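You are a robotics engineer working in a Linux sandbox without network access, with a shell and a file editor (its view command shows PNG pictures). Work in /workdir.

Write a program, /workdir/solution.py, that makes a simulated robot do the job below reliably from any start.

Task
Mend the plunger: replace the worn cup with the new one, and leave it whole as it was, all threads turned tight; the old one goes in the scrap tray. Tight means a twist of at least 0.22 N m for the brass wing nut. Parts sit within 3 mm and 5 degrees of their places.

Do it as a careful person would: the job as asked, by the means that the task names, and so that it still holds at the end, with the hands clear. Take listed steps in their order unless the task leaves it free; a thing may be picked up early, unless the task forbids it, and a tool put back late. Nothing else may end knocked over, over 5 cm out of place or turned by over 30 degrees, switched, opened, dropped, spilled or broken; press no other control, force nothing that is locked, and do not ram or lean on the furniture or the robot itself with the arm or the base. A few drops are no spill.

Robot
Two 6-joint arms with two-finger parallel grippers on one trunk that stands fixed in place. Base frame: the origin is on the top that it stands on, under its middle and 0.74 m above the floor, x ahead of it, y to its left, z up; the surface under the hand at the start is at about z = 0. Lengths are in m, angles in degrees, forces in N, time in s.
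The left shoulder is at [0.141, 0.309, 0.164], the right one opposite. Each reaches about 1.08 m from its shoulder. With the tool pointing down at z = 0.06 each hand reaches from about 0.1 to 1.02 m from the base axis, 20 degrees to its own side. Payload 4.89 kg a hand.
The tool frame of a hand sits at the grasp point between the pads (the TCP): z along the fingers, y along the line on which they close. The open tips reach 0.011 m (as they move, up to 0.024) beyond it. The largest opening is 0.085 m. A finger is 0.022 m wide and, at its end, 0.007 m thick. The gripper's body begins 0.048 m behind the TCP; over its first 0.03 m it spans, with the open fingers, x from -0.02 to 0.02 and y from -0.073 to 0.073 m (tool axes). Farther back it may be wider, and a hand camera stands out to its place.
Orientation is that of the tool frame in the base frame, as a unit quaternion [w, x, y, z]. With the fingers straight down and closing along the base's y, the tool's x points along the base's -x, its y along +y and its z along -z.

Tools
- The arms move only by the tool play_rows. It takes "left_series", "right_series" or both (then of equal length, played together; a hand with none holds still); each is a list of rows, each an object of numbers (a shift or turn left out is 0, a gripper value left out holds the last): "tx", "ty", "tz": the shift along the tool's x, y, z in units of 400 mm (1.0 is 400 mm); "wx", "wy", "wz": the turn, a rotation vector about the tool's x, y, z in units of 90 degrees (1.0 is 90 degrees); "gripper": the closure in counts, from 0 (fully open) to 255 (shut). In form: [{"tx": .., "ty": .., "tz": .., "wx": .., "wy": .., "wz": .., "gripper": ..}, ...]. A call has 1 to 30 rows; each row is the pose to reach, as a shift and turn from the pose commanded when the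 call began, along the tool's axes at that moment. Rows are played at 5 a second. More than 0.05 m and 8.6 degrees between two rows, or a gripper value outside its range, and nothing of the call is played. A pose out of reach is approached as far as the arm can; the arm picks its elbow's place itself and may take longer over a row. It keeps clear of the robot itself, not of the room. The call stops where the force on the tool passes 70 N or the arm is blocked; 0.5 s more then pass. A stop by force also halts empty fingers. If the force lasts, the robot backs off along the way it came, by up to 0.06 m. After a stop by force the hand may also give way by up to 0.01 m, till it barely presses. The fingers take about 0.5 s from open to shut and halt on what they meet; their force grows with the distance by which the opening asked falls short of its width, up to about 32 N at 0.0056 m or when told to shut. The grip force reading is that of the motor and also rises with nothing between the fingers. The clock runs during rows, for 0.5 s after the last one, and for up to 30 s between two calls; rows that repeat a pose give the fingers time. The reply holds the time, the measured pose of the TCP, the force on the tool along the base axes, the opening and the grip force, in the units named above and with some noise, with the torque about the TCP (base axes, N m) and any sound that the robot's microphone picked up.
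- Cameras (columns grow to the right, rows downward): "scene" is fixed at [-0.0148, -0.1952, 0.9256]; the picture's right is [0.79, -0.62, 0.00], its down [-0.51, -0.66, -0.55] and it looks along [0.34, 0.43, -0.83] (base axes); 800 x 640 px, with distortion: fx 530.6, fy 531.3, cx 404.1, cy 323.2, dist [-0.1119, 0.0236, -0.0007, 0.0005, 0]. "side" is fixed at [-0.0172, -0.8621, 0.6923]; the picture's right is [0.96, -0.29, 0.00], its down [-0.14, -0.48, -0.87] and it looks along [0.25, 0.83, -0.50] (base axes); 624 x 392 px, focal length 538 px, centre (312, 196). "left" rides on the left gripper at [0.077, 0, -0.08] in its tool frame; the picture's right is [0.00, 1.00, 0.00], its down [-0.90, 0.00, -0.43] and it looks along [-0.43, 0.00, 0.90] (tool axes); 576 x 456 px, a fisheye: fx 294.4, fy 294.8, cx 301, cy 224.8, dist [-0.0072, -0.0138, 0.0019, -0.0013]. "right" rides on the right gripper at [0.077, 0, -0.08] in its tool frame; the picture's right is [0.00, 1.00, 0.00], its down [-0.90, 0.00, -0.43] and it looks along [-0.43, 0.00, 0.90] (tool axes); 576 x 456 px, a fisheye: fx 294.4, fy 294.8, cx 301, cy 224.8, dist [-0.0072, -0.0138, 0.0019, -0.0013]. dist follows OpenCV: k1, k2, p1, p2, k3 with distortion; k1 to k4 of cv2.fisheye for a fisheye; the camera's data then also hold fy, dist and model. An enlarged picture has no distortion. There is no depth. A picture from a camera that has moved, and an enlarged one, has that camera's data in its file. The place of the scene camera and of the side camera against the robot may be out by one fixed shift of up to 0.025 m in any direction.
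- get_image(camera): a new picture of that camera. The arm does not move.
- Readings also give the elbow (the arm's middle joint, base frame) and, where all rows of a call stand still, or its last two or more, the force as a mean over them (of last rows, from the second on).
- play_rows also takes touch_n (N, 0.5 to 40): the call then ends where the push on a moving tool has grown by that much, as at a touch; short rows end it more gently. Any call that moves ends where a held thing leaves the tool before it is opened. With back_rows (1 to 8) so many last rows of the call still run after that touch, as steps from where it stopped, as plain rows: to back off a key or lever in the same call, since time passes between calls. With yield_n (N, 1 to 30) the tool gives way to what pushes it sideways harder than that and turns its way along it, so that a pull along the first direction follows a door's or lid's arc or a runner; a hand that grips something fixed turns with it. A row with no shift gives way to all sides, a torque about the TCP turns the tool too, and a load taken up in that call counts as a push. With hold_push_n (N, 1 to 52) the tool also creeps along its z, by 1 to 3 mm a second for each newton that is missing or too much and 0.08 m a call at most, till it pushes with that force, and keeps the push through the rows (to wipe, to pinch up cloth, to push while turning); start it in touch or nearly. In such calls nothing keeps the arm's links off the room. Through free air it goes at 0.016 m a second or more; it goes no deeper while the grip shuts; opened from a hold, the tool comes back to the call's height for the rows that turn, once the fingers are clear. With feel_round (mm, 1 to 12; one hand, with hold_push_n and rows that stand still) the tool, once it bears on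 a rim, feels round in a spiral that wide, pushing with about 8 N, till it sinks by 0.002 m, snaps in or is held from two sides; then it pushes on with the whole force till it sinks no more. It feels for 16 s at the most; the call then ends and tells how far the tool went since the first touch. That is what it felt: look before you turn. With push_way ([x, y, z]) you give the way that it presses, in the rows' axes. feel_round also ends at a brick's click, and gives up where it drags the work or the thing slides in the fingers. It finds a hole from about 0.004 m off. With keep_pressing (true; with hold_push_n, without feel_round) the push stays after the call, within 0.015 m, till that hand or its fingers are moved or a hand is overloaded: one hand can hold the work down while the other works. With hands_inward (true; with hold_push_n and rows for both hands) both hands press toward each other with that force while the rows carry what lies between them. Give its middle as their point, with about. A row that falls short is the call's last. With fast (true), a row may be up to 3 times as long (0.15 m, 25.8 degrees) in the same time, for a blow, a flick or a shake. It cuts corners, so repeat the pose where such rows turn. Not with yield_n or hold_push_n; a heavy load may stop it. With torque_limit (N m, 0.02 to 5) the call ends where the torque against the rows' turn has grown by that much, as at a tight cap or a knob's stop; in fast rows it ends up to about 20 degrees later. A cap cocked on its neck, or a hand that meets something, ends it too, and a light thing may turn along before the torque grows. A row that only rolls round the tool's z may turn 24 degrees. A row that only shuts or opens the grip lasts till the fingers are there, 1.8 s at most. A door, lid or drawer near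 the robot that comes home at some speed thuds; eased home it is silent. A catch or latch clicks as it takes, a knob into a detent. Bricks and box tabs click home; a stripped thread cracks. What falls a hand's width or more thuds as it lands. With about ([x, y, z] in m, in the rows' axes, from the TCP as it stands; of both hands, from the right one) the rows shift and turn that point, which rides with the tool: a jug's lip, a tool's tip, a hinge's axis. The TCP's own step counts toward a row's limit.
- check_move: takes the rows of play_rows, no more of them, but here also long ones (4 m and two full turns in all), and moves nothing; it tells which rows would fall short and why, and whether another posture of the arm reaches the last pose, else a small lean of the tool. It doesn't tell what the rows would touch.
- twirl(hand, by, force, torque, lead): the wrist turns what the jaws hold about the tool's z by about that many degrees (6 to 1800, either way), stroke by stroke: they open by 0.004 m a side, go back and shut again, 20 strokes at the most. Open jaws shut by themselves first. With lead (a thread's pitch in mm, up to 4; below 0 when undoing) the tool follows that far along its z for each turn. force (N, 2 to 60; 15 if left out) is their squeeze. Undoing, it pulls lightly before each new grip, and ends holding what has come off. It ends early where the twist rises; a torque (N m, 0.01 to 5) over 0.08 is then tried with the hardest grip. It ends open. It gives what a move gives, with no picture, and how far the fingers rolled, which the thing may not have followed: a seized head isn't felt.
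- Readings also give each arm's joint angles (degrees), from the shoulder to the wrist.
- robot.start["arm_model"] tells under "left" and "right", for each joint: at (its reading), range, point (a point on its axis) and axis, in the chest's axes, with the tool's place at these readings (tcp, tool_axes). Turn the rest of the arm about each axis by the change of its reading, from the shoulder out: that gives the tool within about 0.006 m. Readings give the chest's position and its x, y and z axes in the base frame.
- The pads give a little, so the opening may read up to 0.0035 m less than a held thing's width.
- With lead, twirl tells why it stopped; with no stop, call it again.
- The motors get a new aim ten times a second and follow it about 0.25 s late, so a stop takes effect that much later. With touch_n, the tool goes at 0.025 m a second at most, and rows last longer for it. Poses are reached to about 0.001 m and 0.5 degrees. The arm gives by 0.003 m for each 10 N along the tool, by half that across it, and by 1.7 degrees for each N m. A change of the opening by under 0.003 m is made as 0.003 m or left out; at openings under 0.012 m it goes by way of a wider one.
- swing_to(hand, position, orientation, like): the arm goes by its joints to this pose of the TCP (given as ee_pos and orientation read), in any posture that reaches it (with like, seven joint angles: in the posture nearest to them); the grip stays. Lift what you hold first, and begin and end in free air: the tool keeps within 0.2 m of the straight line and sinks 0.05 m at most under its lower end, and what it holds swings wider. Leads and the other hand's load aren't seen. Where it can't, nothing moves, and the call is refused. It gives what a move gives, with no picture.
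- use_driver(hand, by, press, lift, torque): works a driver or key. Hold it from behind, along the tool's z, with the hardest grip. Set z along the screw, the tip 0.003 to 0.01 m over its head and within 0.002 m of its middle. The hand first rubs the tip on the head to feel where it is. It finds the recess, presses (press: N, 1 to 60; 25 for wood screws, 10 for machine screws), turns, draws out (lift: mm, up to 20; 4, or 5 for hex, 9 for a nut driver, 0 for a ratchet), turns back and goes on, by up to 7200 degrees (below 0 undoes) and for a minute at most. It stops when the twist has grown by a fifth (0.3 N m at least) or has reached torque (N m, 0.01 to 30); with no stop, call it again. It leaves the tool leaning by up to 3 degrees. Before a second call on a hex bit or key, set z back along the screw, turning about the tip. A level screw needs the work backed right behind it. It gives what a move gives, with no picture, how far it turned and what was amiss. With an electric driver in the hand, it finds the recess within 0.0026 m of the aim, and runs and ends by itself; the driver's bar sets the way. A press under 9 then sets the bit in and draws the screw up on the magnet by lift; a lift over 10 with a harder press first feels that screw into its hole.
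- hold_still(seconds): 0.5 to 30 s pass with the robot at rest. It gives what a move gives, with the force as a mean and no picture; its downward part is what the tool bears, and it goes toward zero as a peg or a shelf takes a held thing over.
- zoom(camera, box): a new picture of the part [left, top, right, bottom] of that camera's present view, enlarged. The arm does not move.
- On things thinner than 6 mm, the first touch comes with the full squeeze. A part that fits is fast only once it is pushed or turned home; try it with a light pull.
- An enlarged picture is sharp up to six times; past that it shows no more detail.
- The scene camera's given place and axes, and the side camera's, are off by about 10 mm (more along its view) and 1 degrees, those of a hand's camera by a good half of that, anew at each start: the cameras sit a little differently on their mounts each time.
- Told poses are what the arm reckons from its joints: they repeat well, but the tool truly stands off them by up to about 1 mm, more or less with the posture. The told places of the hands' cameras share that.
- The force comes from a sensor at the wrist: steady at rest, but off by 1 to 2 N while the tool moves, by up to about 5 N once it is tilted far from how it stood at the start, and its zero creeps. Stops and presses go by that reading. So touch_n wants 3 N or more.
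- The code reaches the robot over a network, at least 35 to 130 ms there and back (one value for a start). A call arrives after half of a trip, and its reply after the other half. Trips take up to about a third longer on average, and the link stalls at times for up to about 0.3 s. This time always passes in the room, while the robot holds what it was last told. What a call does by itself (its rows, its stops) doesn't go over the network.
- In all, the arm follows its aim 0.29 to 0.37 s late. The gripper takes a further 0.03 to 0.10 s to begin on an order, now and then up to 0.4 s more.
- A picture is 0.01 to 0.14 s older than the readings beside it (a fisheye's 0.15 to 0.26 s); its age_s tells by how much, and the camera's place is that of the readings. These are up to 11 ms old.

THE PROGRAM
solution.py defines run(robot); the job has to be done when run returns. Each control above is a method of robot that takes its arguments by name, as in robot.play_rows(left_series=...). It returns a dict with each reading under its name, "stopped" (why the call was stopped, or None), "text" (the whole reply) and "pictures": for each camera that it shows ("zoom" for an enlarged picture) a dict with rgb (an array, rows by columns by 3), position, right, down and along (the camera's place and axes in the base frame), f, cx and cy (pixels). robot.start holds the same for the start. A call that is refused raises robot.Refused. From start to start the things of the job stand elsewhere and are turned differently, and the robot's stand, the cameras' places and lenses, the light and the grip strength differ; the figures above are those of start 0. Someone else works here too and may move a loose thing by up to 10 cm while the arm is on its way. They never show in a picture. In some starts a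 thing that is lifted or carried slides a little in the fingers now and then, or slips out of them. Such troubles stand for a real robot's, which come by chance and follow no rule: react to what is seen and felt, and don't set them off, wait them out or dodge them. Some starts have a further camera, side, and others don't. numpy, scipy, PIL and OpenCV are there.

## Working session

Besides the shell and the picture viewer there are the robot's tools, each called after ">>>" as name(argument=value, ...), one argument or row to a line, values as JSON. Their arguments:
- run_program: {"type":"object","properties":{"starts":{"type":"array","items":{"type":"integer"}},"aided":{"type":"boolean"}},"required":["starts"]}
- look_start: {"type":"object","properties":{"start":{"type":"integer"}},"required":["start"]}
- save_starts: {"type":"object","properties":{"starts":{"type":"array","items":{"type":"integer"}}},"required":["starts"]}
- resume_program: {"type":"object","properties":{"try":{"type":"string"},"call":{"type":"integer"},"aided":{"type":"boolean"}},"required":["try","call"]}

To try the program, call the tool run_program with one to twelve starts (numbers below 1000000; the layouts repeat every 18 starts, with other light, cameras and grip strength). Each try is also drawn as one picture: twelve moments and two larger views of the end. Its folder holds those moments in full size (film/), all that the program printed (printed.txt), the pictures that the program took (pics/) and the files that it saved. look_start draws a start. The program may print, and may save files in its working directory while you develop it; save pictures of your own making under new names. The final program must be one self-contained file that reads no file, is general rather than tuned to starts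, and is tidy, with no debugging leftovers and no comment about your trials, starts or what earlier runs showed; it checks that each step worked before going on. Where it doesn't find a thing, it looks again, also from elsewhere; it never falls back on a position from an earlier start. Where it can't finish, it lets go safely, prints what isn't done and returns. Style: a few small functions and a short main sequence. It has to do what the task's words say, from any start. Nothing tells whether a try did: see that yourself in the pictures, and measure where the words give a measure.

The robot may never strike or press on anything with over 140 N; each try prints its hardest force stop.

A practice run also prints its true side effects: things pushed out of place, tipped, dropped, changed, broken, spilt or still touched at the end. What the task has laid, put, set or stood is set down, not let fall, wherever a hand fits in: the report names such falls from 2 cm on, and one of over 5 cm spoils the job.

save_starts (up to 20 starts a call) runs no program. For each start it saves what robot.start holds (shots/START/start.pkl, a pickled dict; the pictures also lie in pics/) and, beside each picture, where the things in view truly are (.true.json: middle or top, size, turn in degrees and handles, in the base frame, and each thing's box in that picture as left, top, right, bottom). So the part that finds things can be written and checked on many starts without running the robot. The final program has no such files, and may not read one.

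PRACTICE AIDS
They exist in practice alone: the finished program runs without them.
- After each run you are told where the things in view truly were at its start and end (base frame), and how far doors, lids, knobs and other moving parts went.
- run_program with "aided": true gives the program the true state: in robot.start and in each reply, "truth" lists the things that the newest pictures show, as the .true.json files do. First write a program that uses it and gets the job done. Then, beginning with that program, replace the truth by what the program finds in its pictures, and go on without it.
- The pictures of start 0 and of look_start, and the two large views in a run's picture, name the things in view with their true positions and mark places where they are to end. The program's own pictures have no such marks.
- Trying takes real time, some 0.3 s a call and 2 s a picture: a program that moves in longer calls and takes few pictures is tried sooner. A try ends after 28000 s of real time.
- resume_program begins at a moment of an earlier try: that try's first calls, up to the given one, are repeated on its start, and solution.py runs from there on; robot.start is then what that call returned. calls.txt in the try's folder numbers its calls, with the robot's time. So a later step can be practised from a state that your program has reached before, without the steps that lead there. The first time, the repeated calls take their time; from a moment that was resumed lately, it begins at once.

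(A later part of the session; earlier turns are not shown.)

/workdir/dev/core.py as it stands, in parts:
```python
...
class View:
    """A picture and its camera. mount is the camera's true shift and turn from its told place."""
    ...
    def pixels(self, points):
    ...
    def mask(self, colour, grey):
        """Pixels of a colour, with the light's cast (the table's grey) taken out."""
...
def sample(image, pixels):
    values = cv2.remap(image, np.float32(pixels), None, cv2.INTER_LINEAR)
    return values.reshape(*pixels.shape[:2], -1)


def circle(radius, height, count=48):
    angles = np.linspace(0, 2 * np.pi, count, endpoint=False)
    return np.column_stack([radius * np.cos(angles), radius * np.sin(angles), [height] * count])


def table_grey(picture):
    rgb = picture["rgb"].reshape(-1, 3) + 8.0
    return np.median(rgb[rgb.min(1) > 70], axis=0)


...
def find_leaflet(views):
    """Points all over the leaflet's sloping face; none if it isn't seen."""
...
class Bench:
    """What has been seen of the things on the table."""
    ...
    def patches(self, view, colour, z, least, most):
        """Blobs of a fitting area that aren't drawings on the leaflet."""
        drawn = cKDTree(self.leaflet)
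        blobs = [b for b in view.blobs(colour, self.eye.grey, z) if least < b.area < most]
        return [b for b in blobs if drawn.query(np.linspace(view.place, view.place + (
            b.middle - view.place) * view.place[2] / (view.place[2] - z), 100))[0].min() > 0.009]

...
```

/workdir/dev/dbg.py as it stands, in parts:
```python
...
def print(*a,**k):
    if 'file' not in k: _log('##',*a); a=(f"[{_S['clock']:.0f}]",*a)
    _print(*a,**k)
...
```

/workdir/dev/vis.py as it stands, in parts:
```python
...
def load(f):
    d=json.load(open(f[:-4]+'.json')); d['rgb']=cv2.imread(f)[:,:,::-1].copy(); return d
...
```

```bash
        return cv2.pointPolygonTest(rim, foot[:2].tolist(), True) > 0.02

    def is_on_stem(self, foot):
        return np.linalg.norm((foot - self.stem)[:2]) < 0.006 and foot[2] > 0.05

    def on_stem(self, part):
        """The part's foot if it is the top one on the stem, else None."""
        if np.linalg.norm(self.arm.pose[:2] - self.stem[:2]) > 0.03 or self.arm.pose[2] > TRAVEL + 0.03:
            self.approach([np.array([*self.stem[:2], TRAVEL, yaw, 0]) for yaw in YAWS], 0.085)
        self.arm.rise()
        foot = self.eye.locate(part, self.stem + UP * (part.seat + 0.006), 0.006, 0.012)
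        return foot if foot is not None and self.is_on_stem(foot) else None

    def spot_part(self, view, part):
        """The foot of the part among the blobs of a view, or None."""
        others = [foot for other, foot in self.lying.items() if other != part]
        feet = [b.middle * [1, 1, 0] for b in self.patches(view, part.colour, part.height / 2, 0.0005, 0.005)]
        last = self.lying.get(part, self.stem)
        feet.sort(key=lambda f: np.linalg.norm(f - last) + any(np.linalg.norm(f - o) < 0.02 for o in others))
        for guess in feet[:4]:
            foot = self.eye.locate(part, guess + UP * 0.003)
            if foot is not None:
                self.lying[part] = foot
                return foot
        return None

    def find(self, part):
        """The part's foot: on the stem, on the table as seen from here, or as seen from elsewhere."""
        foot = None if part in self.lying or part is NEW_CUP else self.on_stem(part)
        if foot is None:
            self.arm.rise()
            foot = self.spot_part(self.eye.wide(), part)
        if foot is None and part in self.lying:
            over = [np.array([*self.lying[part][:2], TRAVEL, yaw, 0]) for yaw in YAWS[::3]]
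            pose = next((p for p in self.ranked(over, 0.085) if self.arm.reaches(p)), None)
            if pose is not None:
                self.arm.travel(pose)
                foot = self.spot_part(self.eye.wide(), part)
        if foot is None:
            found = (self.spot_part(view, part) for view in self.lookouts())
            foot = next((f for f in found if f is not None), None)
        if foot is None:
            self.lying.pop(part, None)
            raise Setback(f"the {part.name} is not to be seen")
        return foot

    def obstacles(self, but=None, plunger=True):
        things = [self.leaflet, self.stand, self.tray_rim]
        things += [foot + circle(part.radius, part.height, 16)
                   for part, foot in self.lying.items() if part != but]
        if plunger:
            things += [self.stem + circle(0.029, z, 16) for z in np.arange(0.03, 0.14, 0.015)]
        return np.vstack(things)

    def ranked(self, poses, gap, but=None, plunger=True):
        """Those poses that have room, the roomy, upright and near ones first."""
        obstacles = self.obstacles(but, plunger)
        rooms = [clearance(pose, gap, obstacles) for pose in poses]
        costs = [0.0005 * abs(pose[4]) + 0.00002 * abs(pose[3] - self.arm.pose[3]) - min(room, 0.02)
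                 for pose, room in zip(poses, rooms)]
        return [poses[k] for k in np.argsort(costs) if rooms[k] > 0.002]

    def approach(self, poses, gap, but=None, plunger=True):
        """Travel to above the best of some poses that the arm reaches, and return that pose."""
        for pose in self.ranked(poses, gap, but, plunger):
            if self.arm.reaches(pose):
                self.arm.travel([*pose[:2], max(TRAVEL, pose[2]), *pose[3:]])
                return pose
        raise Setback("the hand has no room or reach there")

    def free_spots(self, part):
        """Places on the table near the plunger, those with most room round them first."""
        spots = self.stem + np.vstack([circle(r, 0, 24) for r in (0.11, 0.135, 0.16, 0.185, 0.21)])
        robot = [circle(0.1, 0), [*self.arm.base * [1, -1], 0] + circle(0.13, 0)]
        things = np.vstack([self.obstacles(part), *robot])
        room = cKDTree(things[:, :2]).query(spots[:, :2])[0]
        room[(np.linalg.norm(spots, axis=1) < 0.1) | (np.linalg.norm(spots[:, :2] - self.arm.base * [1, -1], axis=1) < 0.13)] = 0
        if self.tray is not None:
            room[np.linalg.norm(spots - self.tray, axis=1) < 0.09] = 0
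        order = np.argsort(0.15 * np.linalg.norm(spots - self.stem, axis=1) - np.minimum(room, 0.07))
        return spots[order[:3]]


# ---------------------------------------------------------------- handling parts

def open_gap(part):
    return 0.07 if part is NUT else min(0.085, part.width + 0.026)


def grasp(bench, part, foot, turns=None):
    """Go down round the part, look once more, and shut the fingers on it."""
    arm, eye = bench.arm, bench.eye
    on_stem = bench.is_on_stem(foot)
    if turns is None:
        yaws = nut_yaws(bench, foot) if part is NUT else YAWS
        turns = product(yaws, LEANS[:1] if on_stem else LEANS)
    arm.grip(open_gap(part))
    poses = [grip_pose(part, foot, *turn) for turn in turns]
    pose = bench.approach(poses, open_gap(part), part, not on_stem)
    arm.move(pose + [0, 0, 0.045, 0, 0])
    for stage in ("above", "round"):
        foot = eye.locate(part, foot, 0.012, 0.006)
        if foot is None:
            raise Setback(f"the {part.name} is not where it was")
        if arm.feel(grip_pose(part, foot, *pose[3:])[:3] - arm.position):
            raise Setback(f"a finger met something at the {part.name}")
    bench.lying.pop(part, None)
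    close_on(arm, part)
    arm.load = (foot - arm.position) @ arm.axes


def close_on(arm, part):
    if arm.grip(part.shut) or not max(part.width - 0.006, part.shut + 0.001) < arm.gap < part.width + 0.003:
        raise Setback(f"the fingers did not close on the {part.name}")
    arm.held = part


def nut_yaws(bench, foot):
    """Yaws at which the jaws meet flats of the nut, from the last close picture."""
    wings = wing_heading(bench.eye.view, bench.eye.grey, foot)
    yaws = [wings + askew + half for askew in (WING_ASKEW, -WING_ASKEW) for half in (0, 180, 360)]
    return [yaw for yaw in yaws if YAWS[0] - 10 < yaw < YAWS[-1] + 10]


def take(bench, part):
    """Get the part into the hand, at travel height."""
    arm = bench.arm
    if arm.held is not part:
        foot = bench.find(part)
        grasp(bench, part, foot)
        if bench.is_on_stem(foot) and arm.feel(UP * (STEM_TOP + 0.004 - foot[2]), 15):
            arm.held = None
            raise Setback(f"the {part.name} sticks on the stem")
    arm.rise()


def carrying(arm, foot, yaw):
    """The pose at that yaw that puts the held part's foot at a place."""
    return np.array([*(foot - tool_axes(yaw, arm.pose[4]) @ arm.load), yaw, arm.pose[4]])


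def set_down(bench, spots):
    """Set the held part down on one of the spots, let go and rise."""
    arm, part = bench.arm, bench.arm.held
    gap = min(0.085, part.width + 0.016)
    pose = bench.approach([carrying(arm, spot, yaw) for spot in spots for yaw in YAWS], gap)
    arm.move(pose + [0, 0, 0.04, 0, 0])
    if not arm.feel(UP * -0.046, 3) or arm.position[2] > pose[2] + 0.012:
        raise Setback(f"the {part.name} found no table under it")
    bench.lying[part] = np.array([*(arm.position + arm.axes @ arm.load)[:2], spots[0][2]])
    arm.release(gap)
    arm.rise(0.1)
    bench.eye.locate(part, bench.lying[part])


def hold_over_stem(bench, yaws):
    """Bring the held part over the stem, going by how it is seen to sit in the fingers."""
    arm, part = bench.arm, bench.arm.held
    bench.approach([carrying(arm, bench.stem + UP * part.seat, yaw) for yaw in yaws], open_gap(part), plunger=False)
    arm.move(carrying(arm, bench.stem + UP * (STEM_TOP + 0.02), arm.pose[3]))
    foot = bench.eye.locate(part, arm.position + arm.axes @ arm.load, 0.012, 0.012)
    if foot is None:
        set_down(bench, bench.free_spots(part))
        raise Setback(f"the {part.name} sat askew in the fingers")
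    arm.load = (foot - arm.position) @ arm.axes
    arm.shift(bench.stem + UP * (STEM_TOP + 0.008) - foot)


def held_height(arm):
    return (arm.position + arm.axes @ arm.load)[2]


# ---------------------------------------------------------------- the thread

def grasp_nut(bench, way):
    """Grip the nut on the stem, with room in the wrist for half a turn (way 1 undoes, -1 tightens)."""
    foot = bench.on_stem(NUT)
    if foot is None:
        raise Setback("the wing nut is not on the stem")
    ideal = bench.arm.pose[3] + bench.arm.joints[6] - 90 * way
    wings = wing_heading(bench.eye.view, bench.eye.grey, foot)
    yaws = [ideal + (wings + askew - ideal + 90) % 180 - 90 for askew in (WING_ASKEW, -WING_ASKEW)]
    grasp(bench, NUT, foot, [(min(yaws, key=lambda yaw: abs(yaw - ideal)), 0)])
    bench.arm.held = None


def regrip(arm, way):
    arm.grip(open_gap(NUT))
    arm.roll(-180 * way)
    close_on(arm, NUT)
    arm.held = None


def thread_holds(arm):
    """Pull lightly on the nut."""
    before = arm.force[2]
    arm.shift(UP * 0.003)
    holds = arm.force[2] < before - 4
    if holds:
        arm.shift(UP * -0.003)
    return holds


def unscrew(bench):
    """Undo the nut by half turns; ends holding it."""
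    arm = bench.arm
    grasp_nut(bench, 1)
    for _ in range(20):
        if arm.roll(180, PITCH):
            raise Setback("the wing nut does not turn")
        if held_height(arm) > STEM_TOP - 0.005 and not thread_holds(arm):
            arm.held = NUT
            return
        regrip(arm, 1)
    raise Setback("the wing nut does not come off")


def start_thread(bench):
    """Set the nut on the stem and give it a first half turn."""
    arm = bench.arm
    take(bench, NUT)
    if arm.pose[4]:
        set_down(bench, bench.free_spots(NUT))
        take(bench, NUT)
    hold_over_stem(bench, [330])
    if arm.feel(UP * -0.012, 3) and held_height(arm) > STEM_TOP + 0.003:
        raise Setback("the wing nut missed the stem")
    arm.shift(UP * -0.0015)
    arm.roll(-180, 2 * PITCH, 12, torque_limit=0.15)
    if not thread_holds(arm):
        raise Setback("the thread did not take")
    arm.release(open_gap(NUT))


def run_down(bench):
    """Turn the nut down by half turns until it bears."""
    arm = bench.arm
    grasp_nut(bench, -1)
    for _ in range(20):
        near = held_height(arm) < NUT.seat + 0.002
        if arm.roll(-180, PITCH, 6 if near else 22.5, torque_limit=0.15):
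            arm.grip(open_gap(NUT))
            return
        regrip(arm, -1)
    raise Setback("the wing nut does not come to bear")


def tighten(bench):
    """Turn the nut on in small steps until its twist is well past what counts as tight."""
    arm = bench.arm
    grasp_nut(bench, -1)
    if held_height(arm) > NUT.seat + 0.0025:
        raise Setback("the wing nut jams before it is down")
    arm.grip(open_gap(NUT))
    zero = arm.torque[2]
    arm.grip(0)
    for _ in range(90):
        twist = arm.torque[2] - zero
        if twist > TIGHT:
            arm.grip(open_gap(NUT))
            return
        arm.roll(-0.5 if twist > 0.24 else -1.5)
    raise Setback("the wing nut does not get tight")


# ---------------------------------------------------------------- the job

def lay_aside(bench, part):
    if part is NUT and bench.arm.held is not NUT and NUT not in bench.lying and bench.on_stem(NUT) is not None:
        unscrew(bench)
    take(bench, part)
    set_down(bench, bench.free_spots(part))


def scrap(bench, part):
    take(bench, part)
    bench.find_tray()
    set_down(bench, [bench.tray])
    bench.find_tray()
    if not bench.in_tray(bench.find(part)):
        raise Setback(f"the {part.name} is not in the tray")


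def thread_on(bench, part):
    """Slide the part down the stem to its seat."""
    arm = bench.arm
    take(bench, part)
    hold_over_stem(bench, YAWS)
    arm.feel(UP * (part.seat - 0.004 - held_height(arm)), 6)
    if held_height(arm) > part.seat + 0.004:
        raise Setback(f"the {part.name} does not go down the stem")
    arm.release(part.width + 0.016)
    foot = bench.on_stem(part)
    if foot is None or abs(foot[2] - part.seat) > 0.003:
        raise Setback(f"the {part.name} is not on its seat")


def persist(bench, aim, step, *parts):
    """Do a step, and after a setback get clear and do it again."""
    arm = bench.arm
    for _ in range(5):
        try:
            return step(bench, *parts)
        except Setback as trouble:
            print(f"{aim}: {trouble}")
        try:
            if not arm.held and arm.gap < 0.065:
                arm.grip(0.07)
            arm.rise()
        except Setback as trouble:
            print(f"{aim}: {trouble}")
    raise Unfinished(aim)


def run(robot):
    park_left_arm(robot)
    bench = Bench(Arm(robot, "right"))
    try:
        persist(bench, "finding the things", Bench.survey)
        for part in (NUT, RING, FOLLOWER):
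            persist(bench, f"taking off the {part.name}", lay_aside, part)
        persist(bench, "scrapping the worn cup", scrap, WORN_CUP)
        for part in (NEW_CUP, FOLLOWER, RING):
            persist(bench, f"putting on the {part.name}", thread_on, part)
        persist(bench, "starting the wing nut", start_thread)
        persist(bench, "screwing the wing nut down", run_down)
        persist(bench, "tightening the wing nut", tighten)
        print("The plunger is mended.")
    except Unfinished as aim:
        print(f"Not done: {aim}, and what comes after it.")
    bench.arm.rise(0.3)
E
cat > dev/dbg.py <<'E'


# ======== debug wrapper
import sys as _sys, time as _time, traceback as _tb
np.set_printoptions(precision=4, suppress=True, linewidth=250)
_LOG=open('log.txt','w'); _S={'truth':{}, 'n':0, 'clock':0}
def _log(*a):
    print(*a,file=_LOG); _LOG.flush()
_print=print
def print(*a,**k):
    if 'file' not in k: _log('##',*a); a=(f"[{_S['clock']:.0f}]",*a)
    _print(*a,**k)
_NAMES={'wing nut':'brass wing nut','follower':'brass follower','valve ring':'red valve ring'}
def _truth(name):
    t=_S['truth'].get(_NAMES.get(name,name))
    return t
def _where():
    f=_sys._getframe(2); out=[]
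    while f is not None:
        n=f.f_code.co_name
        if n in('persist','_run','run'): break
        if not n.startswith(('<','_')) and n not in('play',): out.append(n)
        f=f.f_back
    return '/'.join(out[::-1])
class _Robot:
    def __init__(s,r): s._r=r; s.start=r.start; s.Refused=r.Refused
    def __getattr__(s,name):
        f=getattr(s._r,name)
        def call(**k):
            r=f(**k); _S['n']+=1
            if 'clock' in r: _S['clock']=r['clock']
            if 'truth' in r and name in('zoom','get_image'): _S['truth']={t['name']:t for t in r['truth']}
            if name=='check_move':
                if 'every row' not in r['text']: _log('   check:',r['text'][:150])
            elif name in('zoom','get_image'):
                _log(f"  #{_S['n']} {name} {_where()} {k.get('box','')}")
            elif 'right_ee_pos' in r:
                q=r['right_orientation']; R=Rotation.from_quat([*q[1:],q[0]]).as_matrix()
                extra=[l for l in r['text'].split('\n') if not l.startswith(('left_','right_','clock','chest','right joints','left joints','head pan','stops so far','truth'))]
                _log(f"#{_S['n']} [{r['clock']:.1f}] {_where()} p={r['right_ee_pos']} yaw={np.degrees(np.arctan2(R[0,1],-R[1,1]))%360:.1f} lean={np.degrees(np.arcsin(R[2,0])):.1f} F={r['right_ft_force']} Tz={r['right_ft_torque'][2]} w={r['right_gripper_width']} {' | '.join(e[:110] for e in extra)}")
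            return r
        return call
_fit=fit_edges
def fit_edges(view,part,guess,reach,depth,**k):
    foot=_fit(view,part,guess,reach,depth,**k); t=_truth(part.name); s=f"   FIT {part.name} guess={guess} -> {foot}"
    if foot is not None:
        s+=f" shown={(edge_meter(view,part,1.3)(foot[None,:3])>1).reshape(len(part.edges),-1).mean(1).round(2)}"
    if t:
        tf=np.array([*t['centre'][:2],t['foot_top_z'][0]])
        s+=f" TRUE {tf} tilt={t['tilt']} yaw={t['yaw']}"
        if foot is not None: s+=f" err={((foot[:3]-tf)*1000).round(1)}"
    _log(s); return foot
_wh=wing_heading
def wing_heading(*a):
    w=_wh(*a); t=_truth('wing nut'); _log(f"   WINGS {w:.1f} true {t and t['yaw']}"); return w
_fl=find_leaflet
def find_leaflet(views):
    t0=_time.process_time(); p=_fl(views); _log('   LEAFLET',len(p),p[0] if len(p) else '',p[-27] if len(p) else '',_truth('leaflet'),round(_time.process_time()-t0,1)); return p
_sm=solve_mount
def solve_mount(s):
    m,f=_sm(s); _log('   MOUNT',m,f); return m,f
_run=run
def run(robot):
    try: _run(_Robot(robot))
    except Exception:
        _log(_tb.format_exc()); _print(_tb.format_exc()[-700:])
E
cat > dev/mk.sh <<'E'
cd /workdir; cat dev/core.py dev/dbg.py $@ > solution.py; python3 -m py_compile solution.py && echo built
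E
bash dev/mk.sh; python3 - <<'E'
import sys; sys.path.insert(0,'/workdir/dev')
import core, numpy as np, glob, json, cv2, pickle, time
from vis import load
print(core.tool_axes(180,0).round(2), core.tool_axes(90,20).round(2))
M=pickle.load(open('/workdir/dev/mounts.pkl','rb'))
for d in sorted(glob.glob('/workdir/runs/007_start*'))[:12]:
    fs=sorted(glob.glob(d+'/pics/*right.png')); m=M[d[9:]]
    vs=[core.View({k:(np.array(v) if k in('position',) else v) for k,v in load(f).items()},m) for f in fs[1:3]]
    t=time.time(); L=core.find_leaflet(vs); g=core.table_grey(vs[0].picture)
    z=sorted(glob.glob(d+'/pics/*zoom.png'))
    b=core.Bench.__new__(core.Bench); b.leaflet=L; b.eye=type('E',(),{'grey':g})
    P=b.plungers(vs[0]); b.note_tray(vs[0])
    w=[core.wing_heading(core.View(load(f),m),g,np.array([*np.round(P[0][:2]/0.01)*0.01,0.11])) for f in z[:5]]
    print(d[-2:],L[0],L[-27],P,b.tray,[x.middle for x in b.patches(vs[0],'tan',0.008,0.0005,0.005)],np.round(w),round(time.time()-t,1))
E
```

```text
built
[[-1.  0.  0.]
 [ 0.  1.  0.]
 [ 0.  0. -1.]] [[ 0.    1.    0.  ]
 [ 0.94 -0.    0.34]
 [ 0.34  0.   -0.94]]
19 [ 0.3819  0.6429 -0.    ] [ 0.2428  0.2149 -0.    ] [array([0.1693, 0.1483, 0.124 ])] [ 0.163 -0.067  0.004] [array([0.1335, 0.2666, 0.008 ]), array([ 0.5107, -0.2672,  0.008 ])] [ 89.  89. -83.  89.  90.] 0.4
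21 [ 0.4122  0.5052 -0.    ] [ 0.4242 -0.1847  0.    ] [array([0.2717, 0.046 , 0.124 ])] [ 0.262 -0.166  0.004] [array([0.1986, 0.3042, 0.008 ])] [ 90.  89. -84.  89.  90.] 0.4
23 [ 0.2805  0.3755 -0.    ] [ 0.2976 -0.1142  0.    ] [array([0.1189, 0.049 , 0.124 ])] [ 0.109 -0.165  0.004] [array([0.2333, 0.1146, 0.008 ]), array([ 0.4521, -0.2472,  0.008 ]), array([ 0.4546, -0.3667,  0.008 ])] [ 89.  89. -84.  88.  89.] 0.4
24 [ 0.2465  0.3869 -0.    ] [ 0.3013 -0.0597  0.    ] [array([0.1211, 0.0968, 0.124 ])] [ 0.11  -0.116  0.004] [array([0.1257, 0.2912, 0.008 ]), array([ 0.4542, -0.2042,  0.008 ])] [ 90.  88. -85.  87.  88.] 0.4
27 [ 0.3771  0.4987 -0.    ] [ 0.3551 -0.1309  0.    ] [array([0.2193, 0.099 , 0.124 ])] [ 0.211 -0.116  0.004] [array([0.0216, 0.1225, 0.008 ]), array([ 0.5593, -0.3174,  0.008 ])] [ 89.  89. -82.  88.  89.] 0.3
29 [ 0.4176  0.4626 -0.    ] [ 0.3779 -0.106   0.    ] [array([0.2704, 0.0495, 0.124 ])] [ 0.261 -0.164  0.004] [array([0.1352, 0.091 , 0.008 ])] [ 89.  87. -82.  88.  89.] 0.4Traceback (most recent call last):
  File "<stdin>", line 14, in <module>
IndexError: index 0 is out of bounds for axis 0 with size 0
```

```bash
cd /workdir; python3 - <<'E'
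import sys; sys.path.insert(0,'/workdir/dev')
import core, numpy as np, glob, json, cv2, pickle, time
from vis import load
M=pickle.load(open('/workdir/dev/mounts.pkl','rb'))
for d in sorted(glob.glob('/workdir/runs/007_start*'))[:12]:
    fs=sorted(glob.glob(d+'/pics/*right.png')); m=M[d[9:]]
    vs=[core.View({k:(np.array(v) if k in('position',) else v) for k,v in load(f).items()},m) for f in fs[1:3]]
    L=core.find_leaflet(vs); g=core.table_grey(vs[0].picture)
    b=core.Bench.__new__(core.Bench); b.leaflet=L; b.eye=type('E',(),{'grey':g})
    for v in vs:
      blue=v.mask('blue',g)
      print(d[-2:],g,[(x.middle,round(x.area,5),core.sample(blue, v.pixels((x.middle * [1, 1, 0] + core.circle(0.035, 0.012))[None])).mean().round(2)) for x in b.patches(v,'brass',0.124,0.0001,0.005)])
E
```

```text
19 [138. 128. 113.] [(array([0.1693, 0.1483, 0.124 ]), 0.00068, np.float32(0.62)), (array([ 0.4521, -0.0495,  0.124 ]), 0.00029, np.float32(0.0))]
19 [138. 128. 113.] [(array([0.1708, 0.1488, 0.124 ]), 0.00079, np.float32(0.52)), (array([ 0.4771, -0.0497,  0.124 ]), 0.00036, np.float32(0.0))]
21 [154. 150. 137.] [(array([0.2717, 0.046 , 0.124 ]), 0.00078, np.float32(0.67))]
21 [154. 150. 137.] [(array([0.2716, 0.0488, 0.124 ]), 0.00071, np.float32(0.58))]
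23 [148. 150. 146.] [(array([0.1189, 0.049 , 0.124 ]), 0.00071, np.float32(0.55))]
23 [148. 150. 146.] [(array([0.12  , 0.0486, 0.124 ]), 0.00085, np.float32(0.5))]
24 [141. 134. 127.] [(array([0.1211, 0.0968, 0.124 ]), 0.0008, np.float32(0.56))]
24 [141. 134. 127.] [(array([0.1209, 0.0971, 0.124 ]), 0.00093, np.float32(0.54))]
27 [163. 161. 151.] [(array([0.2193, 0.099 , 0.124 ]), 0.0007, np.float32(0.63))]
27 [163. 161. 151.] [(array([0.2213, 0.0992, 0.124 ]), 0.00076, np.float32(0.54))]
29 [164. 158. 144.] [(array([0.2704, 0.0495, 0.124 ]), 0.00074, np.float32(0.68))]
29 [164. 158. 144.] [(array([0.2702, 0.0504, 0.124 ]), 0.00072, np.float32(0.57))]
31 [144. 136. 128.] [(array([0.2702, 0.101 , 0.124 ]), 0.00073, np.float32(0.67)), (array([0.4026, 0.0918, 0.124 ]), 0.00046, np.float32(0.0)), (array([0.4652, 0.233 , 0.124 ]), 0.0004, np.float32(0.19)), (array([ 0.5286, -0.0852,  0.124 ]), 0.00016, np.float32(0.0))]
31 [144. 136. 128.] [(array([0.2715, 0.1009, 0.124 ]), 0.00071, np.float32(0.59)), (array([0.4116, 0.0901, 0.124 ]), 0.00041, np.float32(0.0)), (array([0.4682, 0.2297, 0.124 ]), 0.00034, np.float32(0.17))]
32 [128. 131. 126.] [(array([0.2708, 0.1001, 0.124 ]), 0.00074, np.float32(0.68))]
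32 [128. 131. 126.] [(array([0.2702, 0.1006, 0.124 ]), 0.00073, np.float32(0.6))]
34 [128. 131. 124.] [(array([0.1214, 0.0504, 0.124 ]), 0.00072, np.float32(0.54))]
34 [128. 131. 124.] [(array([0.1212, 0.0484, 0.124 ]), 0.00091, np.float32(0.51))]
35 [140. 133. 120.] [(array([0.1178, 0.0499, 0.124 ]), 0.00076, np.float32(0.51))]
35 [140. 133. 120.] [(array([0.1178, 0.049 , 0.124 ]), 0.00101, np.float32(0.5))]
40 [145. 142. 136.] [(array([0.1202, 0.0509, 0.124 ]), 0.00074, np.float32(0.55))]
40 [145. 142. 136.] [(array([0.1211, 0.0516, 0.124 ]), 0.00088, np.float32(0.49))]
54 [159. 152. 149.] [(array([0.2695, 0.1484, 0.124 ]), 0.00069, np.float32(0.68)), (array([0.4523, 0.179 , 0.124 ]), 0.00046, np.float32(0.0)), (array([ 0.5361, -0.0545,  0.124 ]), 0.00059, np.float32(0.0))]
54 [159. 152. 149.] [(array([0.2715, 0.148 , 0.124 ]), 0.00073, np.float32(0.62)), (array([0.4632, 0.175 , 0.124 ]), 0.00042, np.float32(0.0)), (array([0.5009, 0.3304, 0.124 ]), 0.00038, np.float32(0.18)), (array([ 0.5422, -0.0513,  0.124 ]), 0.00028, np.float32(0.0))]
```

>>> run_program(
  starts=[100,101,102,103,104,105],
  aided=true,
)

```text
start 100: the program ran to its end; ended at 535 s after 367 calls; force stops 0; side effects: none; picture: runs/010_start100/film.png
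truly, at the start (base frame, m): new cup middle [0.191, 0.271, 0.009], turned -137.0 degrees; brass follower middle [0.27, 0.1, 0.084], turned -90.0 degrees; red valve ring middle [0.27, 0.1, 0.104], turned -90.0 degrees; brass wing nut middle [0.27, 0.1, 0.123], turned -90.0 degrees; worn cup middle [0.27, 0.1, 0.075], turned -90.0 degrees; scrap top [0.26, -0.115, 0.004], turned -90.0 degrees; leaflet middle [0.566, 0.193, 0.133], turned -90.0 degrees
truly, at the end (base frame, m): new cup middle [0.27, 0.1, 0.075], turned -137.0 degrees; brass follower middle [0.27, 0.1, 0.084], turned -105.0 degrees; red valve ring middle [0.27, 0.1, 0.104], turned -90.0 degrees; brass wing nut middle [0.27, 0.1, 0.123], turned 115.0 degrees; worn cup middle [0.261, -0.114, 0.013], turned -31.0 degrees; scrap top [0.26, -0.115, 0.004], turned -90.0 degrees; scrap tray middle [0.26, -0.115, 0.015], turned -90.0 degrees; leaflet middle [0.566, 0.193, 0.133], turned -90.0 degrees
[533] The plunger is mended.

start 101: the program ran to its end; ended at 516 s after 371 calls; force stops 0; side effects: none; picture: runs/010_start101/film.png
truly, at the start (base frame, m): new cup middle [0.133, 0.091, 0.009], turned -32.0 degrees; brass follower middle [0.27, 0.05, 0.084], turned -90.0 degrees; red valve ring middle [0.27, 0.05, 0.104], turned -90.0 degrees; brass wing nut middle [0.27, 0.05, 0.123], turned -90.0 degrees; worn cup middle [0.27, 0.05, 0.075], turned -90.0 degrees; scrap top [0.26, -0.165, 0.004], turned -90.0 degrees; leaflet middle [0.509, 0.184, 0.133], turned -89.0 degrees
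truly, at the end (base frame, m): new cup middle [0.269, 0.05, 0.075], turned -32.0 degrees; brass follower middle [0.27, 0.05, 0.084], turned -90.0 degrees; red valve ring middle [0.271, 0.05, 0.104], turned -90.0 degrees; brass wing nut middle [0.27, 0.05, 0.123], turned 114.0 degrees; worn cup middle [0.261, -0.165, 0.013], turned -14.0 degrees; scrap top [0.26, -0.165, 0.004], turned -90.0 degrees; leaflet middle [0.509, 0.184, 0.133], turned -89.0 degrees; scrap tray middle [0.26, -0.165, 0.015], turned -90.0 degrees
[514] The plunger is mended.

start 102: the program ran to its end; ended at 529 s after 378 calls; force stops 0; side effects: none; picture: runs/010_start102/film.png
truly, at the start (base frame, m): new cup middle [0.23, 0.284, 0.009], turned 157.0 degrees; brass follower middle [0.27, 0.05, 0.084], turned -90.0 degrees; red valve ring middle [0.27, 0.05, 0.104], turned -90.0 degrees; brass wing nut middle [0.27, 0.05, 0.123], turned -90.0 degrees; worn cup middle [0.27, 0.05, 0.075], turned -90.0 degrees; scrap top [0.26, -0.165, 0.004], turned -90.0 degrees; leaflet middle [0.511, 0.078, 0.133], turned -84.0 degrees; scrap tray middle [0.26, -0.165, 0.015], turned -90.0 degrees
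truly, at the end (base frame, m): new cup middle [0.27, 0.05, 0.075], turned 157.0 degrees; brass follower middle [0.271, 0.05, 0.084], turned -90.0 degrees; red valve ring middle [0.27, 0.05, 0.104], turned -59.0 degrees; brass wing nut middle [0.27, 0.05, 0.123], turned 114.0 degrees; worn cup middle [0.262, -0.165, 0.013], turned -30.0 degrees; scrap top [0.26, -0.165, 0.004], turned -90.0 degrees; leaflet middle [0.511, 0.078, 0.133], turned -84.0 degrees; scrap tray middle [0.26, -0.165, 0.015], turned -90.0 degrees
[527] The plunger is mended.

start 103: the program ran to its end; ended at 400 s after 308 calls; force stops 0; side effects: pl nut is still touched; picture: runs/010_start103/film.png
truly, at the start (base frame, m): new cup middle [0.238, 0.326, 0.009], turned -16.0 degrees; brass follower middle [0.27, 0.1, 0.084], turned -90.0 degrees; red valve ring middle [0.27, 0.1, 0.104], turned -90.0 degrees; brass wing nut middle [0.27, 0.1, 0.123], turned -90.0 degrees; worn cup middle [0.27, 0.1, 0.075], turned -90.0 degrees; scrap top [0.26, -0.115, 0.004], turned -90.0 degrees; leaflet middle [0.53, 0.215, 0.133], turned -93.0 degrees
truly, at the end (base frame, m): new cup middle [0.27, 0.099, 0.075], turned -16.0 degrees; brass follower middle [0.27, 0.1, 0.084], turned -90.0 degrees; red valve ring middle [0.269, 0.1, 0.104], turned -166.0 degrees; brass wing nut middle [0.306, 0.231, 0.286], turned 96.0 degrees; worn cup middle [0.262, -0.116, 0.013], turned -180.0 degrees; scrap top [0.26, -0.115, 0.004], turned -90.0 degrees; leaflet middle [0.53, 0.215, 0.133], turned -93.0 degrees
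[353] putting on the valve ring: the valve ring slipped out of the fingers
[398] starting the wing nut: the hand has no room or reach there
[398] starting the wing nut: the hand has no room or reach there
[398] starting the wing nut: the hand has no room or reach there
[398] starting the wing nut: the hand has no room or reach there
[398] starting the wing nut: the hand has no room or reach there
[398] Not done: starting the wing nut, and what comes after it.

start 104: the program ran to its end; ended at 539 s after 374 calls; force stops 0; side effects: none; picture: runs/010_start104/film.png
truly, at the start (base frame, m): new cup middle [0.33, 0.238, 0.009], turned -148.0 degrees; brass follower middle [0.27, 0.1, 0.084], turned -90.0 degrees; red valve ring middle [0.27, 0.1, 0.104], turned -90.0 degrees; brass wing nut middle [0.27, 0.1, 0.123], turned -90.0 degrees; worn cup middle [0.27, 0.1, 0.075], turned -90.0 degrees; scrap top [0.26, -0.115, 0.004], turned -90.0 degrees; leaflet middle [0.546, 0.142, 0.133], turned -76.0 degrees; scrap tray middle [0.26, -0.115, 0.015], turned -90.0 degrees
truly, at the end (base frame, m): new cup middle [0.27, 0.1, 0.075], turned -148.0 degrees; brass follower middle [0.27, 0.1, 0.084], turned -90.0 degrees; red valve ring middle [0.27, 0.099, 0.104], turned -105.0 degrees; brass wing nut middle [0.27, 0.1, 0.123], turned 114.0 degrees; worn cup middle [0.264, -0.115, 0.013], turned -31.0 degrees; scrap top [0.26, -0.115, 0.004], turned -90.0 degrees; leaflet middle [0.546, 0.142, 0.133], turned -76.0 degrees; scrap tray middle [0.26, -0.115, 0.015], turned -90.0 degrees
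[537] The plunger is mended.

start 105: the program ran to its end; ended at 522 s after 382 calls; force stops 0; side effects: none; picture: runs/010_start105/film.png
truly, at the start (base frame, m): new cup middle [0.167, 0.272, 0.009], turned -75.0 degrees; brass follower middle [0.22, 0.15, 0.084], turned -90.0 degrees; red valve ring middle [0.22, 0.15, 0.104], turned -90.0 degrees; brass wing nut middle [0.22, 0.15, 0.123], turned -90.0 degrees; worn cup middle [0.22, 0.15, 0.075], turned -90.0 degrees; scrap top [0.21, -0.065, 0.004], turned -90.0 degrees; leaflet middle [0.514, 0.328, 0.133], turned -84.0 degrees; scrap tray middle [0.21, -0.065, 0.015], turned -90.0 degrees
truly, at the end (base frame, m): new cup middle [0.219, 0.15, 0.075], turned -75.0 degrees; brass follower middle [0.22, 0.151, 0.084], turned -90.0 degrees; red valve ring middle [0.221, 0.15, 0.104], turned -90.0 degrees; brass wing nut middle [0.22, 0.15, 0.123], turned 114.0 degrees; worn cup middle [0.211, -0.063, 0.013], turned -45.0 degrees; scrap top [0.21, -0.065, 0.004], turned -90.0 degrees; scrap tray middle [0.21, -0.065, 0.015], turned -90.0 degrees; leaflet middle [0.514, 0.328, 0.133], turned -84.0 degrees
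[239] scrapping the worn cup: the worn cup is not where it was
[520] The plunger is mended.
```

```bash
cd /workdir; cut -c1-210 runs/010_start103/log.txt | sed -n '/\[33[0-9]\./,$p' | grep -v "^  #" | sed -E 's/F=\[[^]]*, ([^],]*)\]/Fz=\1/' | head -90
```

```text
#242 [330.4] thread_on/hold_over_stem/move p=[0.2704, 0.1012, 0.1815] yaw=195.1 lean=0.1 Fz=-1.6 Tz=0.01 w=0.0328 
   FIT follower guess=[0.27   0.1012 0.1444] -> [0.2697 0.1018 0.1447] shown=[0.71 0.79 0.44] TRUE [0.269 0.101 0.144] tilt=0 yaw=-90.0 err=[0.7 0.8 0.7]
#244 [332.1] thread_on/hold_over_stem/shift/move p=[0.2709, 0.0996, 0.1684] yaw=195.1 lean=0.1 Fz=-1.6 Tz=0.01 w=0.0328 
#245 [335.8] thread_on/feel p=[0.2718, 0.1001, 0.1071] yaw=195.1 lean=0.2 Fz=-1.3 Tz=0.01 w=0.0328 stopped in row 14 (right hand): the force on the tool changed by as much as was asked; the commanded
#246 [337.4] thread_on/release/grip p=[0.2717, 0.1001, 0.1071] yaw=195.1 lean=-0.5 Fz=0.3 Tz=0.01 w=0.0504 
#247 [339.1] thread_on/on_stem/rise/shift/move p=[0.2711, 0.0997, 0.1995] yaw=195.1 lean=-0.5 Fz=-0.9 Tz=-0.02 w=0.0504 
   FIT follower guess=[0.2704 0.1005 0.076 ] -> [0.2706 0.0999 0.0706] shown=[0.75 0.56 0.6 ] TRUE [0.27 0.1  0.07] tilt=0 yaw=-90.0 err=[ 0.6 -0.1  0.6]
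   FIT valve ring guess=[0.1741 0.1959 0.003 ] -> [ 0.1746  0.1957 -0.0009] shown=[1.   0.98] TRUE [0.175 0.195 0.   ] tilt=0 yaw=-120.0 err=[-0.4  0.7 -0.9]
#251 [341.0] thread_on/take/grasp/grip p=[0.2711, 0.0997, 0.1994] yaw=195.1 lean=-0.5 Fz=-0.4 Tz=-0.01 w=0.0764 
#253 [342.4] thread_on/take/grasp/approach/travel/move p=[0.2711, 0.0997, 0.1994] yaw=195.1 lean=-0.5 Fz=-0.8 Tz=-0.01 w=0.0764 
#254 [344.3] thread_on/take/grasp/approach/travel/move p=[0.1732, 0.1951, 0.1991] yaw=195.1 lean=-0.5 Fz=-0.1 Tz=0.0 w=0.0764 
#255 [346.1] thread_on/take/grasp/move p=[0.1745, 0.1947, 0.0659] yaw=195.1 lean=-0.5 Fz=0.2 Tz=0.01 w=0.0764 
   FIT valve ring guess=[ 0.1746  0.1957 -0.0009] -> [0.1752 0.1955 0.0005] shown=[1. 1.] TRUE [0.175 0.195 0.   ] tilt=0 yaw=-120.0 err=[0.2 0.5 0.5]
#257 [348.9] thread_on/take/grasp/feel p=[0.1749, 0.1957, 0.0227] yaw=195.1 lean=-0.5 Fz=0.0 Tz=0.01 w=0.0764 
   FIT valve ring guess=[0.1752 0.1955 0.0005] -> [0.1743 0.1956 0.0002] shown=[1. 1.] TRUE [0.175 0.195 0.   ] tilt=0 yaw=-120.0 err=[-0.7  0.6  0.2]
#259 [350.0] thread_on/take/grasp/feel p=[0.1745, 0.1953, 0.023] yaw=195.1 lean=-0.5 Fz=-0.1 Tz=0.02 w=0.0764 
#260 [351.1] thread_on/take/grasp/close_on/grip p=[0.1745, 0.1953, 0.0232] yaw=195.1 lean=-0.5 Fz=0.3 Tz=0.01 w=0.0473 
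#261 [352.6] thread_on/take/rise/shift/move p=[0.1739, 0.1959, 0.1992] yaw=195.1 lean=-0.5 Fz=-0.8 Tz=-0.02 w=0.0456 stopped in row 5 (right hand): the held thing left the tool; the commanded pose is
## putting on the valve ring: the valve ring slipped out of the fingers
#262 [353.5] grip p=[0.1739, 0.1959, 0.1991] yaw=195.1 lean=0.1 Fz=-0.4 Tz=-0.01 w=0.0703 
#264 [354.9] thread_on/take/find/on_stem/approach/travel/move p=[0.1741, 0.1958, 0.2001] yaw=195.1 lean=0.1 Fz=-0.4 Tz=0.0 w=0.0703 
#265 [356.9] thread_on/take/find/on_stem/approach/travel/move p=[0.2703, 0.1, 0.1995] yaw=195.1 lean=0.1 Fz=-0.5 Tz=-0.01 w=0.0703 
#266 [358.2] thread_on/take/find/on_stem/approach/travel/move p=[0.2703, 0.1, 0.1996] yaw=195.1 lean=0.1 Fz=-0.5 Tz=-0.01 w=0.0703 
   FIT valve ring guess=[0.2704 0.1005 0.104 ] -> None TRUE [0.199 0.104 0.   ] tilt=180 yaw=-167.0
   FIT valve ring guess=[0.1989 0.1038 0.003 ] -> [0.1988 0.1036 0.0003] shown=[1. 1.] TRUE [0.199 0.104 0.   ] tilt=180 yaw=-167.0 err=[-0.2 -0.4  0.3]
#270 [359.8] thread_on/take/grasp/grip p=[0.2702, 0.1, 0.1995] yaw=195.1 lean=0.1 Fz=-0.7 Tz=-0.01 w=0.0764 
#272 [361.6] thread_on/take/grasp/approach/travel/move p=[0.271, 0.1007, 0.1999] yaw=179.9 lean=-14.9 Fz=-0.7 Tz=-0.01 w=0.0764 
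#273 [363.2] thread_on/take/grasp/approach/travel/move p=[0.193, 0.1036, 0.1999] yaw=179.9 lean=-14.9 Fz=-0.4 Tz=-0.03 w=0.0764 
#274 [364.9] thread_on/take/grasp/move p=[0.1934, 0.1031, 0.07] yaw=179.9 lean=-14.8 Fz=-0.1 Tz=-0.01 w=0.0764 
   FIT valve ring guess=[0.1988 0.1036 0.0003] -> [0.1988 0.1042 0.0004] shown=[1.   0.94] TRUE [0.199 0.104 0.   ] tilt=180 yaw=-167.0 err=[-0.2  0.2  0.4]
#276 [367.7] thread_on/take/grasp/feel p=[0.1935, 0.104, 0.0251] yaw=179.9 lean=-14.8 Fz=-0.1 Tz=-0.02 w=0.0764 
   FIT valve ring guess=[0.1988 0.1042 0.0004] -> [0.1987 0.1041 0.0006] shown=[0.98 0.96] TRUE [0.199 0.104 0.   ] tilt=180 yaw=-167.0 err=[-0.3  0.1  0.6]
#278 [368.8] thread_on/take/grasp/feel p=[0.1933, 0.105, 0.0248] yaw=179.9 lean=-14.8 Fz=-0.4 Tz=-0.02 w=0.0764 
#279 [370.0] thread_on/take/grasp/close_on/grip p=[0.1932, 0.105, 0.0251] yaw=179.9 lean=-14.8 Fz=1.0 Tz=-0.04 w=0.0476 
#280 [371.9] thread_on/take/rise/shift/move p=[0.1937, 0.1041, 0.2002] yaw=179.9 lean=-14.8 Fz=-1.2 Tz=-0.02 w=0.0476 
#282 [373.5] thread_on/hold_over_stem/approach/travel/move p=[0.2651, 0.1017, 0.1998] yaw=179.9 lean=-14.8 Fz=-0.9 Tz=-0.01 w=0.0476 
#283 [374.9] thread_on/hold_over_stem/move p=[0.2648, 0.1012, 0.1686] yaw=179.9 lean=-14.8 Fz=-0.3 Tz=0.0 w=0.0476 
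   FIT valve ring guess=[0.2703 0.1003 0.1441] -> [0.2723 0.1013 0.1432] shown=[0.44 0.96] TRUE [0.27  0.101 0.143] tilt=180 yaw=-166.0 err=[2.3 0.3 0.2]
#285 [376.5] thread_on/hold_over_stem/shift/move p=[0.263, 0.1004, 0.1567] yaw=179.9 lean=-14.8 Fz=-0.2 Tz=0.01 w=0.0476 
#286 [379.0] thread_on/feel p=[0.264, 0.1006, 0.1228] yaw=179.9 lean=-14.9 Fz=1.0 Tz=-0.03 w=0.0484 stopped in row 8 (right hand): the force on the tool changed by as much as was asked; the commanded
#287 [380.6] thread_on/release/grip p=[0.263, 0.1, 0.123] yaw=179.9 lean=-14.9 Fz=-0.3 Tz=-0.01 w=0.0661 
#288 [382.1] thread_on/on_stem/rise/shift/move p=[0.2627, 0.1007, 0.2] yaw=179.9 lean=-14.9 Fz=-1.1 Tz=-0.04 w=0.0661 
   FIT valve ring guess=[0.2704 0.1005 0.104 ] -> [0.2695 0.1007 0.0986] shown=[0.79 0.75] TRUE [0.269 0.1   0.098] tilt=180 yaw=-166.0 err=[0.5 0.7 0.6]
   FIT wing nut guess=[0.3043 0.2306 0.003 ] -> [ 0.307   0.2325 -0.0016] shown=[0.81 1.  ] TRUE [0.306 0.231 0.   ] tilt=0 yaw=97.0 err=[ 1.   1.5 -1.6]
   WINGS -84.0 true 97.0
#292 [383.9] start_thread/take/grasp/grip p=[0.2627, 0.1007, 0.1999] yaw=179.9 lean=-14.9 Fz=-1.0 Tz=-0.03 w=0.07 
#294 [385.9] start_thread/take/grasp/approach/travel/move p=[0.3054, 0.2323, 0.2003] yaw=179.9 lean=-14.9 Fz=-0.3 Tz=0.01 w=0.07 
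#295 [388.6] start_thread/take/grasp/approach/travel/move p=[0.3056, 0.2323, 0.1999] yaw=118.5 lean=0.1 Fz=-0.8 Tz=0.01 w=0.07 
#296 [390.4] start_thread/take/grasp/move p=[0.3054, 0.2325, 0.0696] yaw=118.5 lean=-0.1 Fz=0.1 Tz=0.01 w=0.07 
   FIT wing nut guess=[ 0.307   0.2325 -0.0016] -> [0.3064 0.232  0.0007] shown=[0.85 0.96] TRUE [0.306 0.231 0.   ] tilt=0 yaw=97.0 err=[0.4 1.  0.7]
#298 [393.1] start_thread/take/grasp/feel p=[0.3069, 0.2315, 0.0272] yaw=118.5 lean=0.1 Fz=0.2 Tz=0.01 w=0.07 
   FIT wing nut guess=[0.3064 0.232  0.0007] -> [0.3062 0.2319 0.0006] shown=[0.75 0.98] TRUE [0.306 0.231 0.   ] tilt=0 yaw=97.0 err=[0.2 0.9 0.6]
#300 [394.3] start_thread/take/grasp/feel p=[0.3059, 0.2324, 0.0273] yaw=118.5 lean=0.1 Fz=0.0 Tz=0.02 w=0.07 
#301 [395.6] start_thread/take/grasp/close_on/grip p=[0.306, 0.2324, 0.0274] yaw=118.5 lean=0.1 Fz=0.3 Tz=0.02 w=0.0297 
#302 [397.6] start_thread/take/rise/shift/move p=[0.3057, 0.2322, 0.2005] yaw=118.5 lean=0.1 Fz=-2.0 Tz=0.0 w=0.0297 
   check: right hand would fall short: row 6, 7, 8 (row 6: joint 6 at its end (1 is at the shoulder); short by 0.002 m and 93.0 degrees; another posture of the 
## starting the wing nut: the hand has no room or reach there
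   check: right hand would fall short: row 6, 7, 8 (row 6: joint 6 at its end (1 is at the shoulder); short by 0.002 m and 93.0 degrees; another posture of the 
## starting the wing nut: the hand has no room or reach there
   check: right hand would fall short: row 6, 7, 8 (row 6: joint 6 at its end (1 is at the shoulder); short by 0.002 m and 93.0 degrees; another posture of the 
## starting the wing nut: the hand has no room or reach there
   check: right hand would fall short: row 6, 7, 8 (row 6: joint 6 at its end (1 is at the shoulder); short by 0.002 m and 93.0 degrees; another posture of the 
## starting the wing nut: the hand has no room or reach there
   check: right hand would fall short: row 6, 7, 8 (row 6: joint 6 at its end (1 is at the shoulder); short by 0.002 m and 93.0 degrees; another posture of the 
## starting the wing nut: the hand has no room or reach there
## Not done: starting the wing nut, and what comes after it.
#308 [399.7] rise/shift/move p=[0.3056, 0.2323, 0.3004] yaw=118.5 lean=0.1 Fz=-2.5 Tz=0.0 w=0.0297 
```

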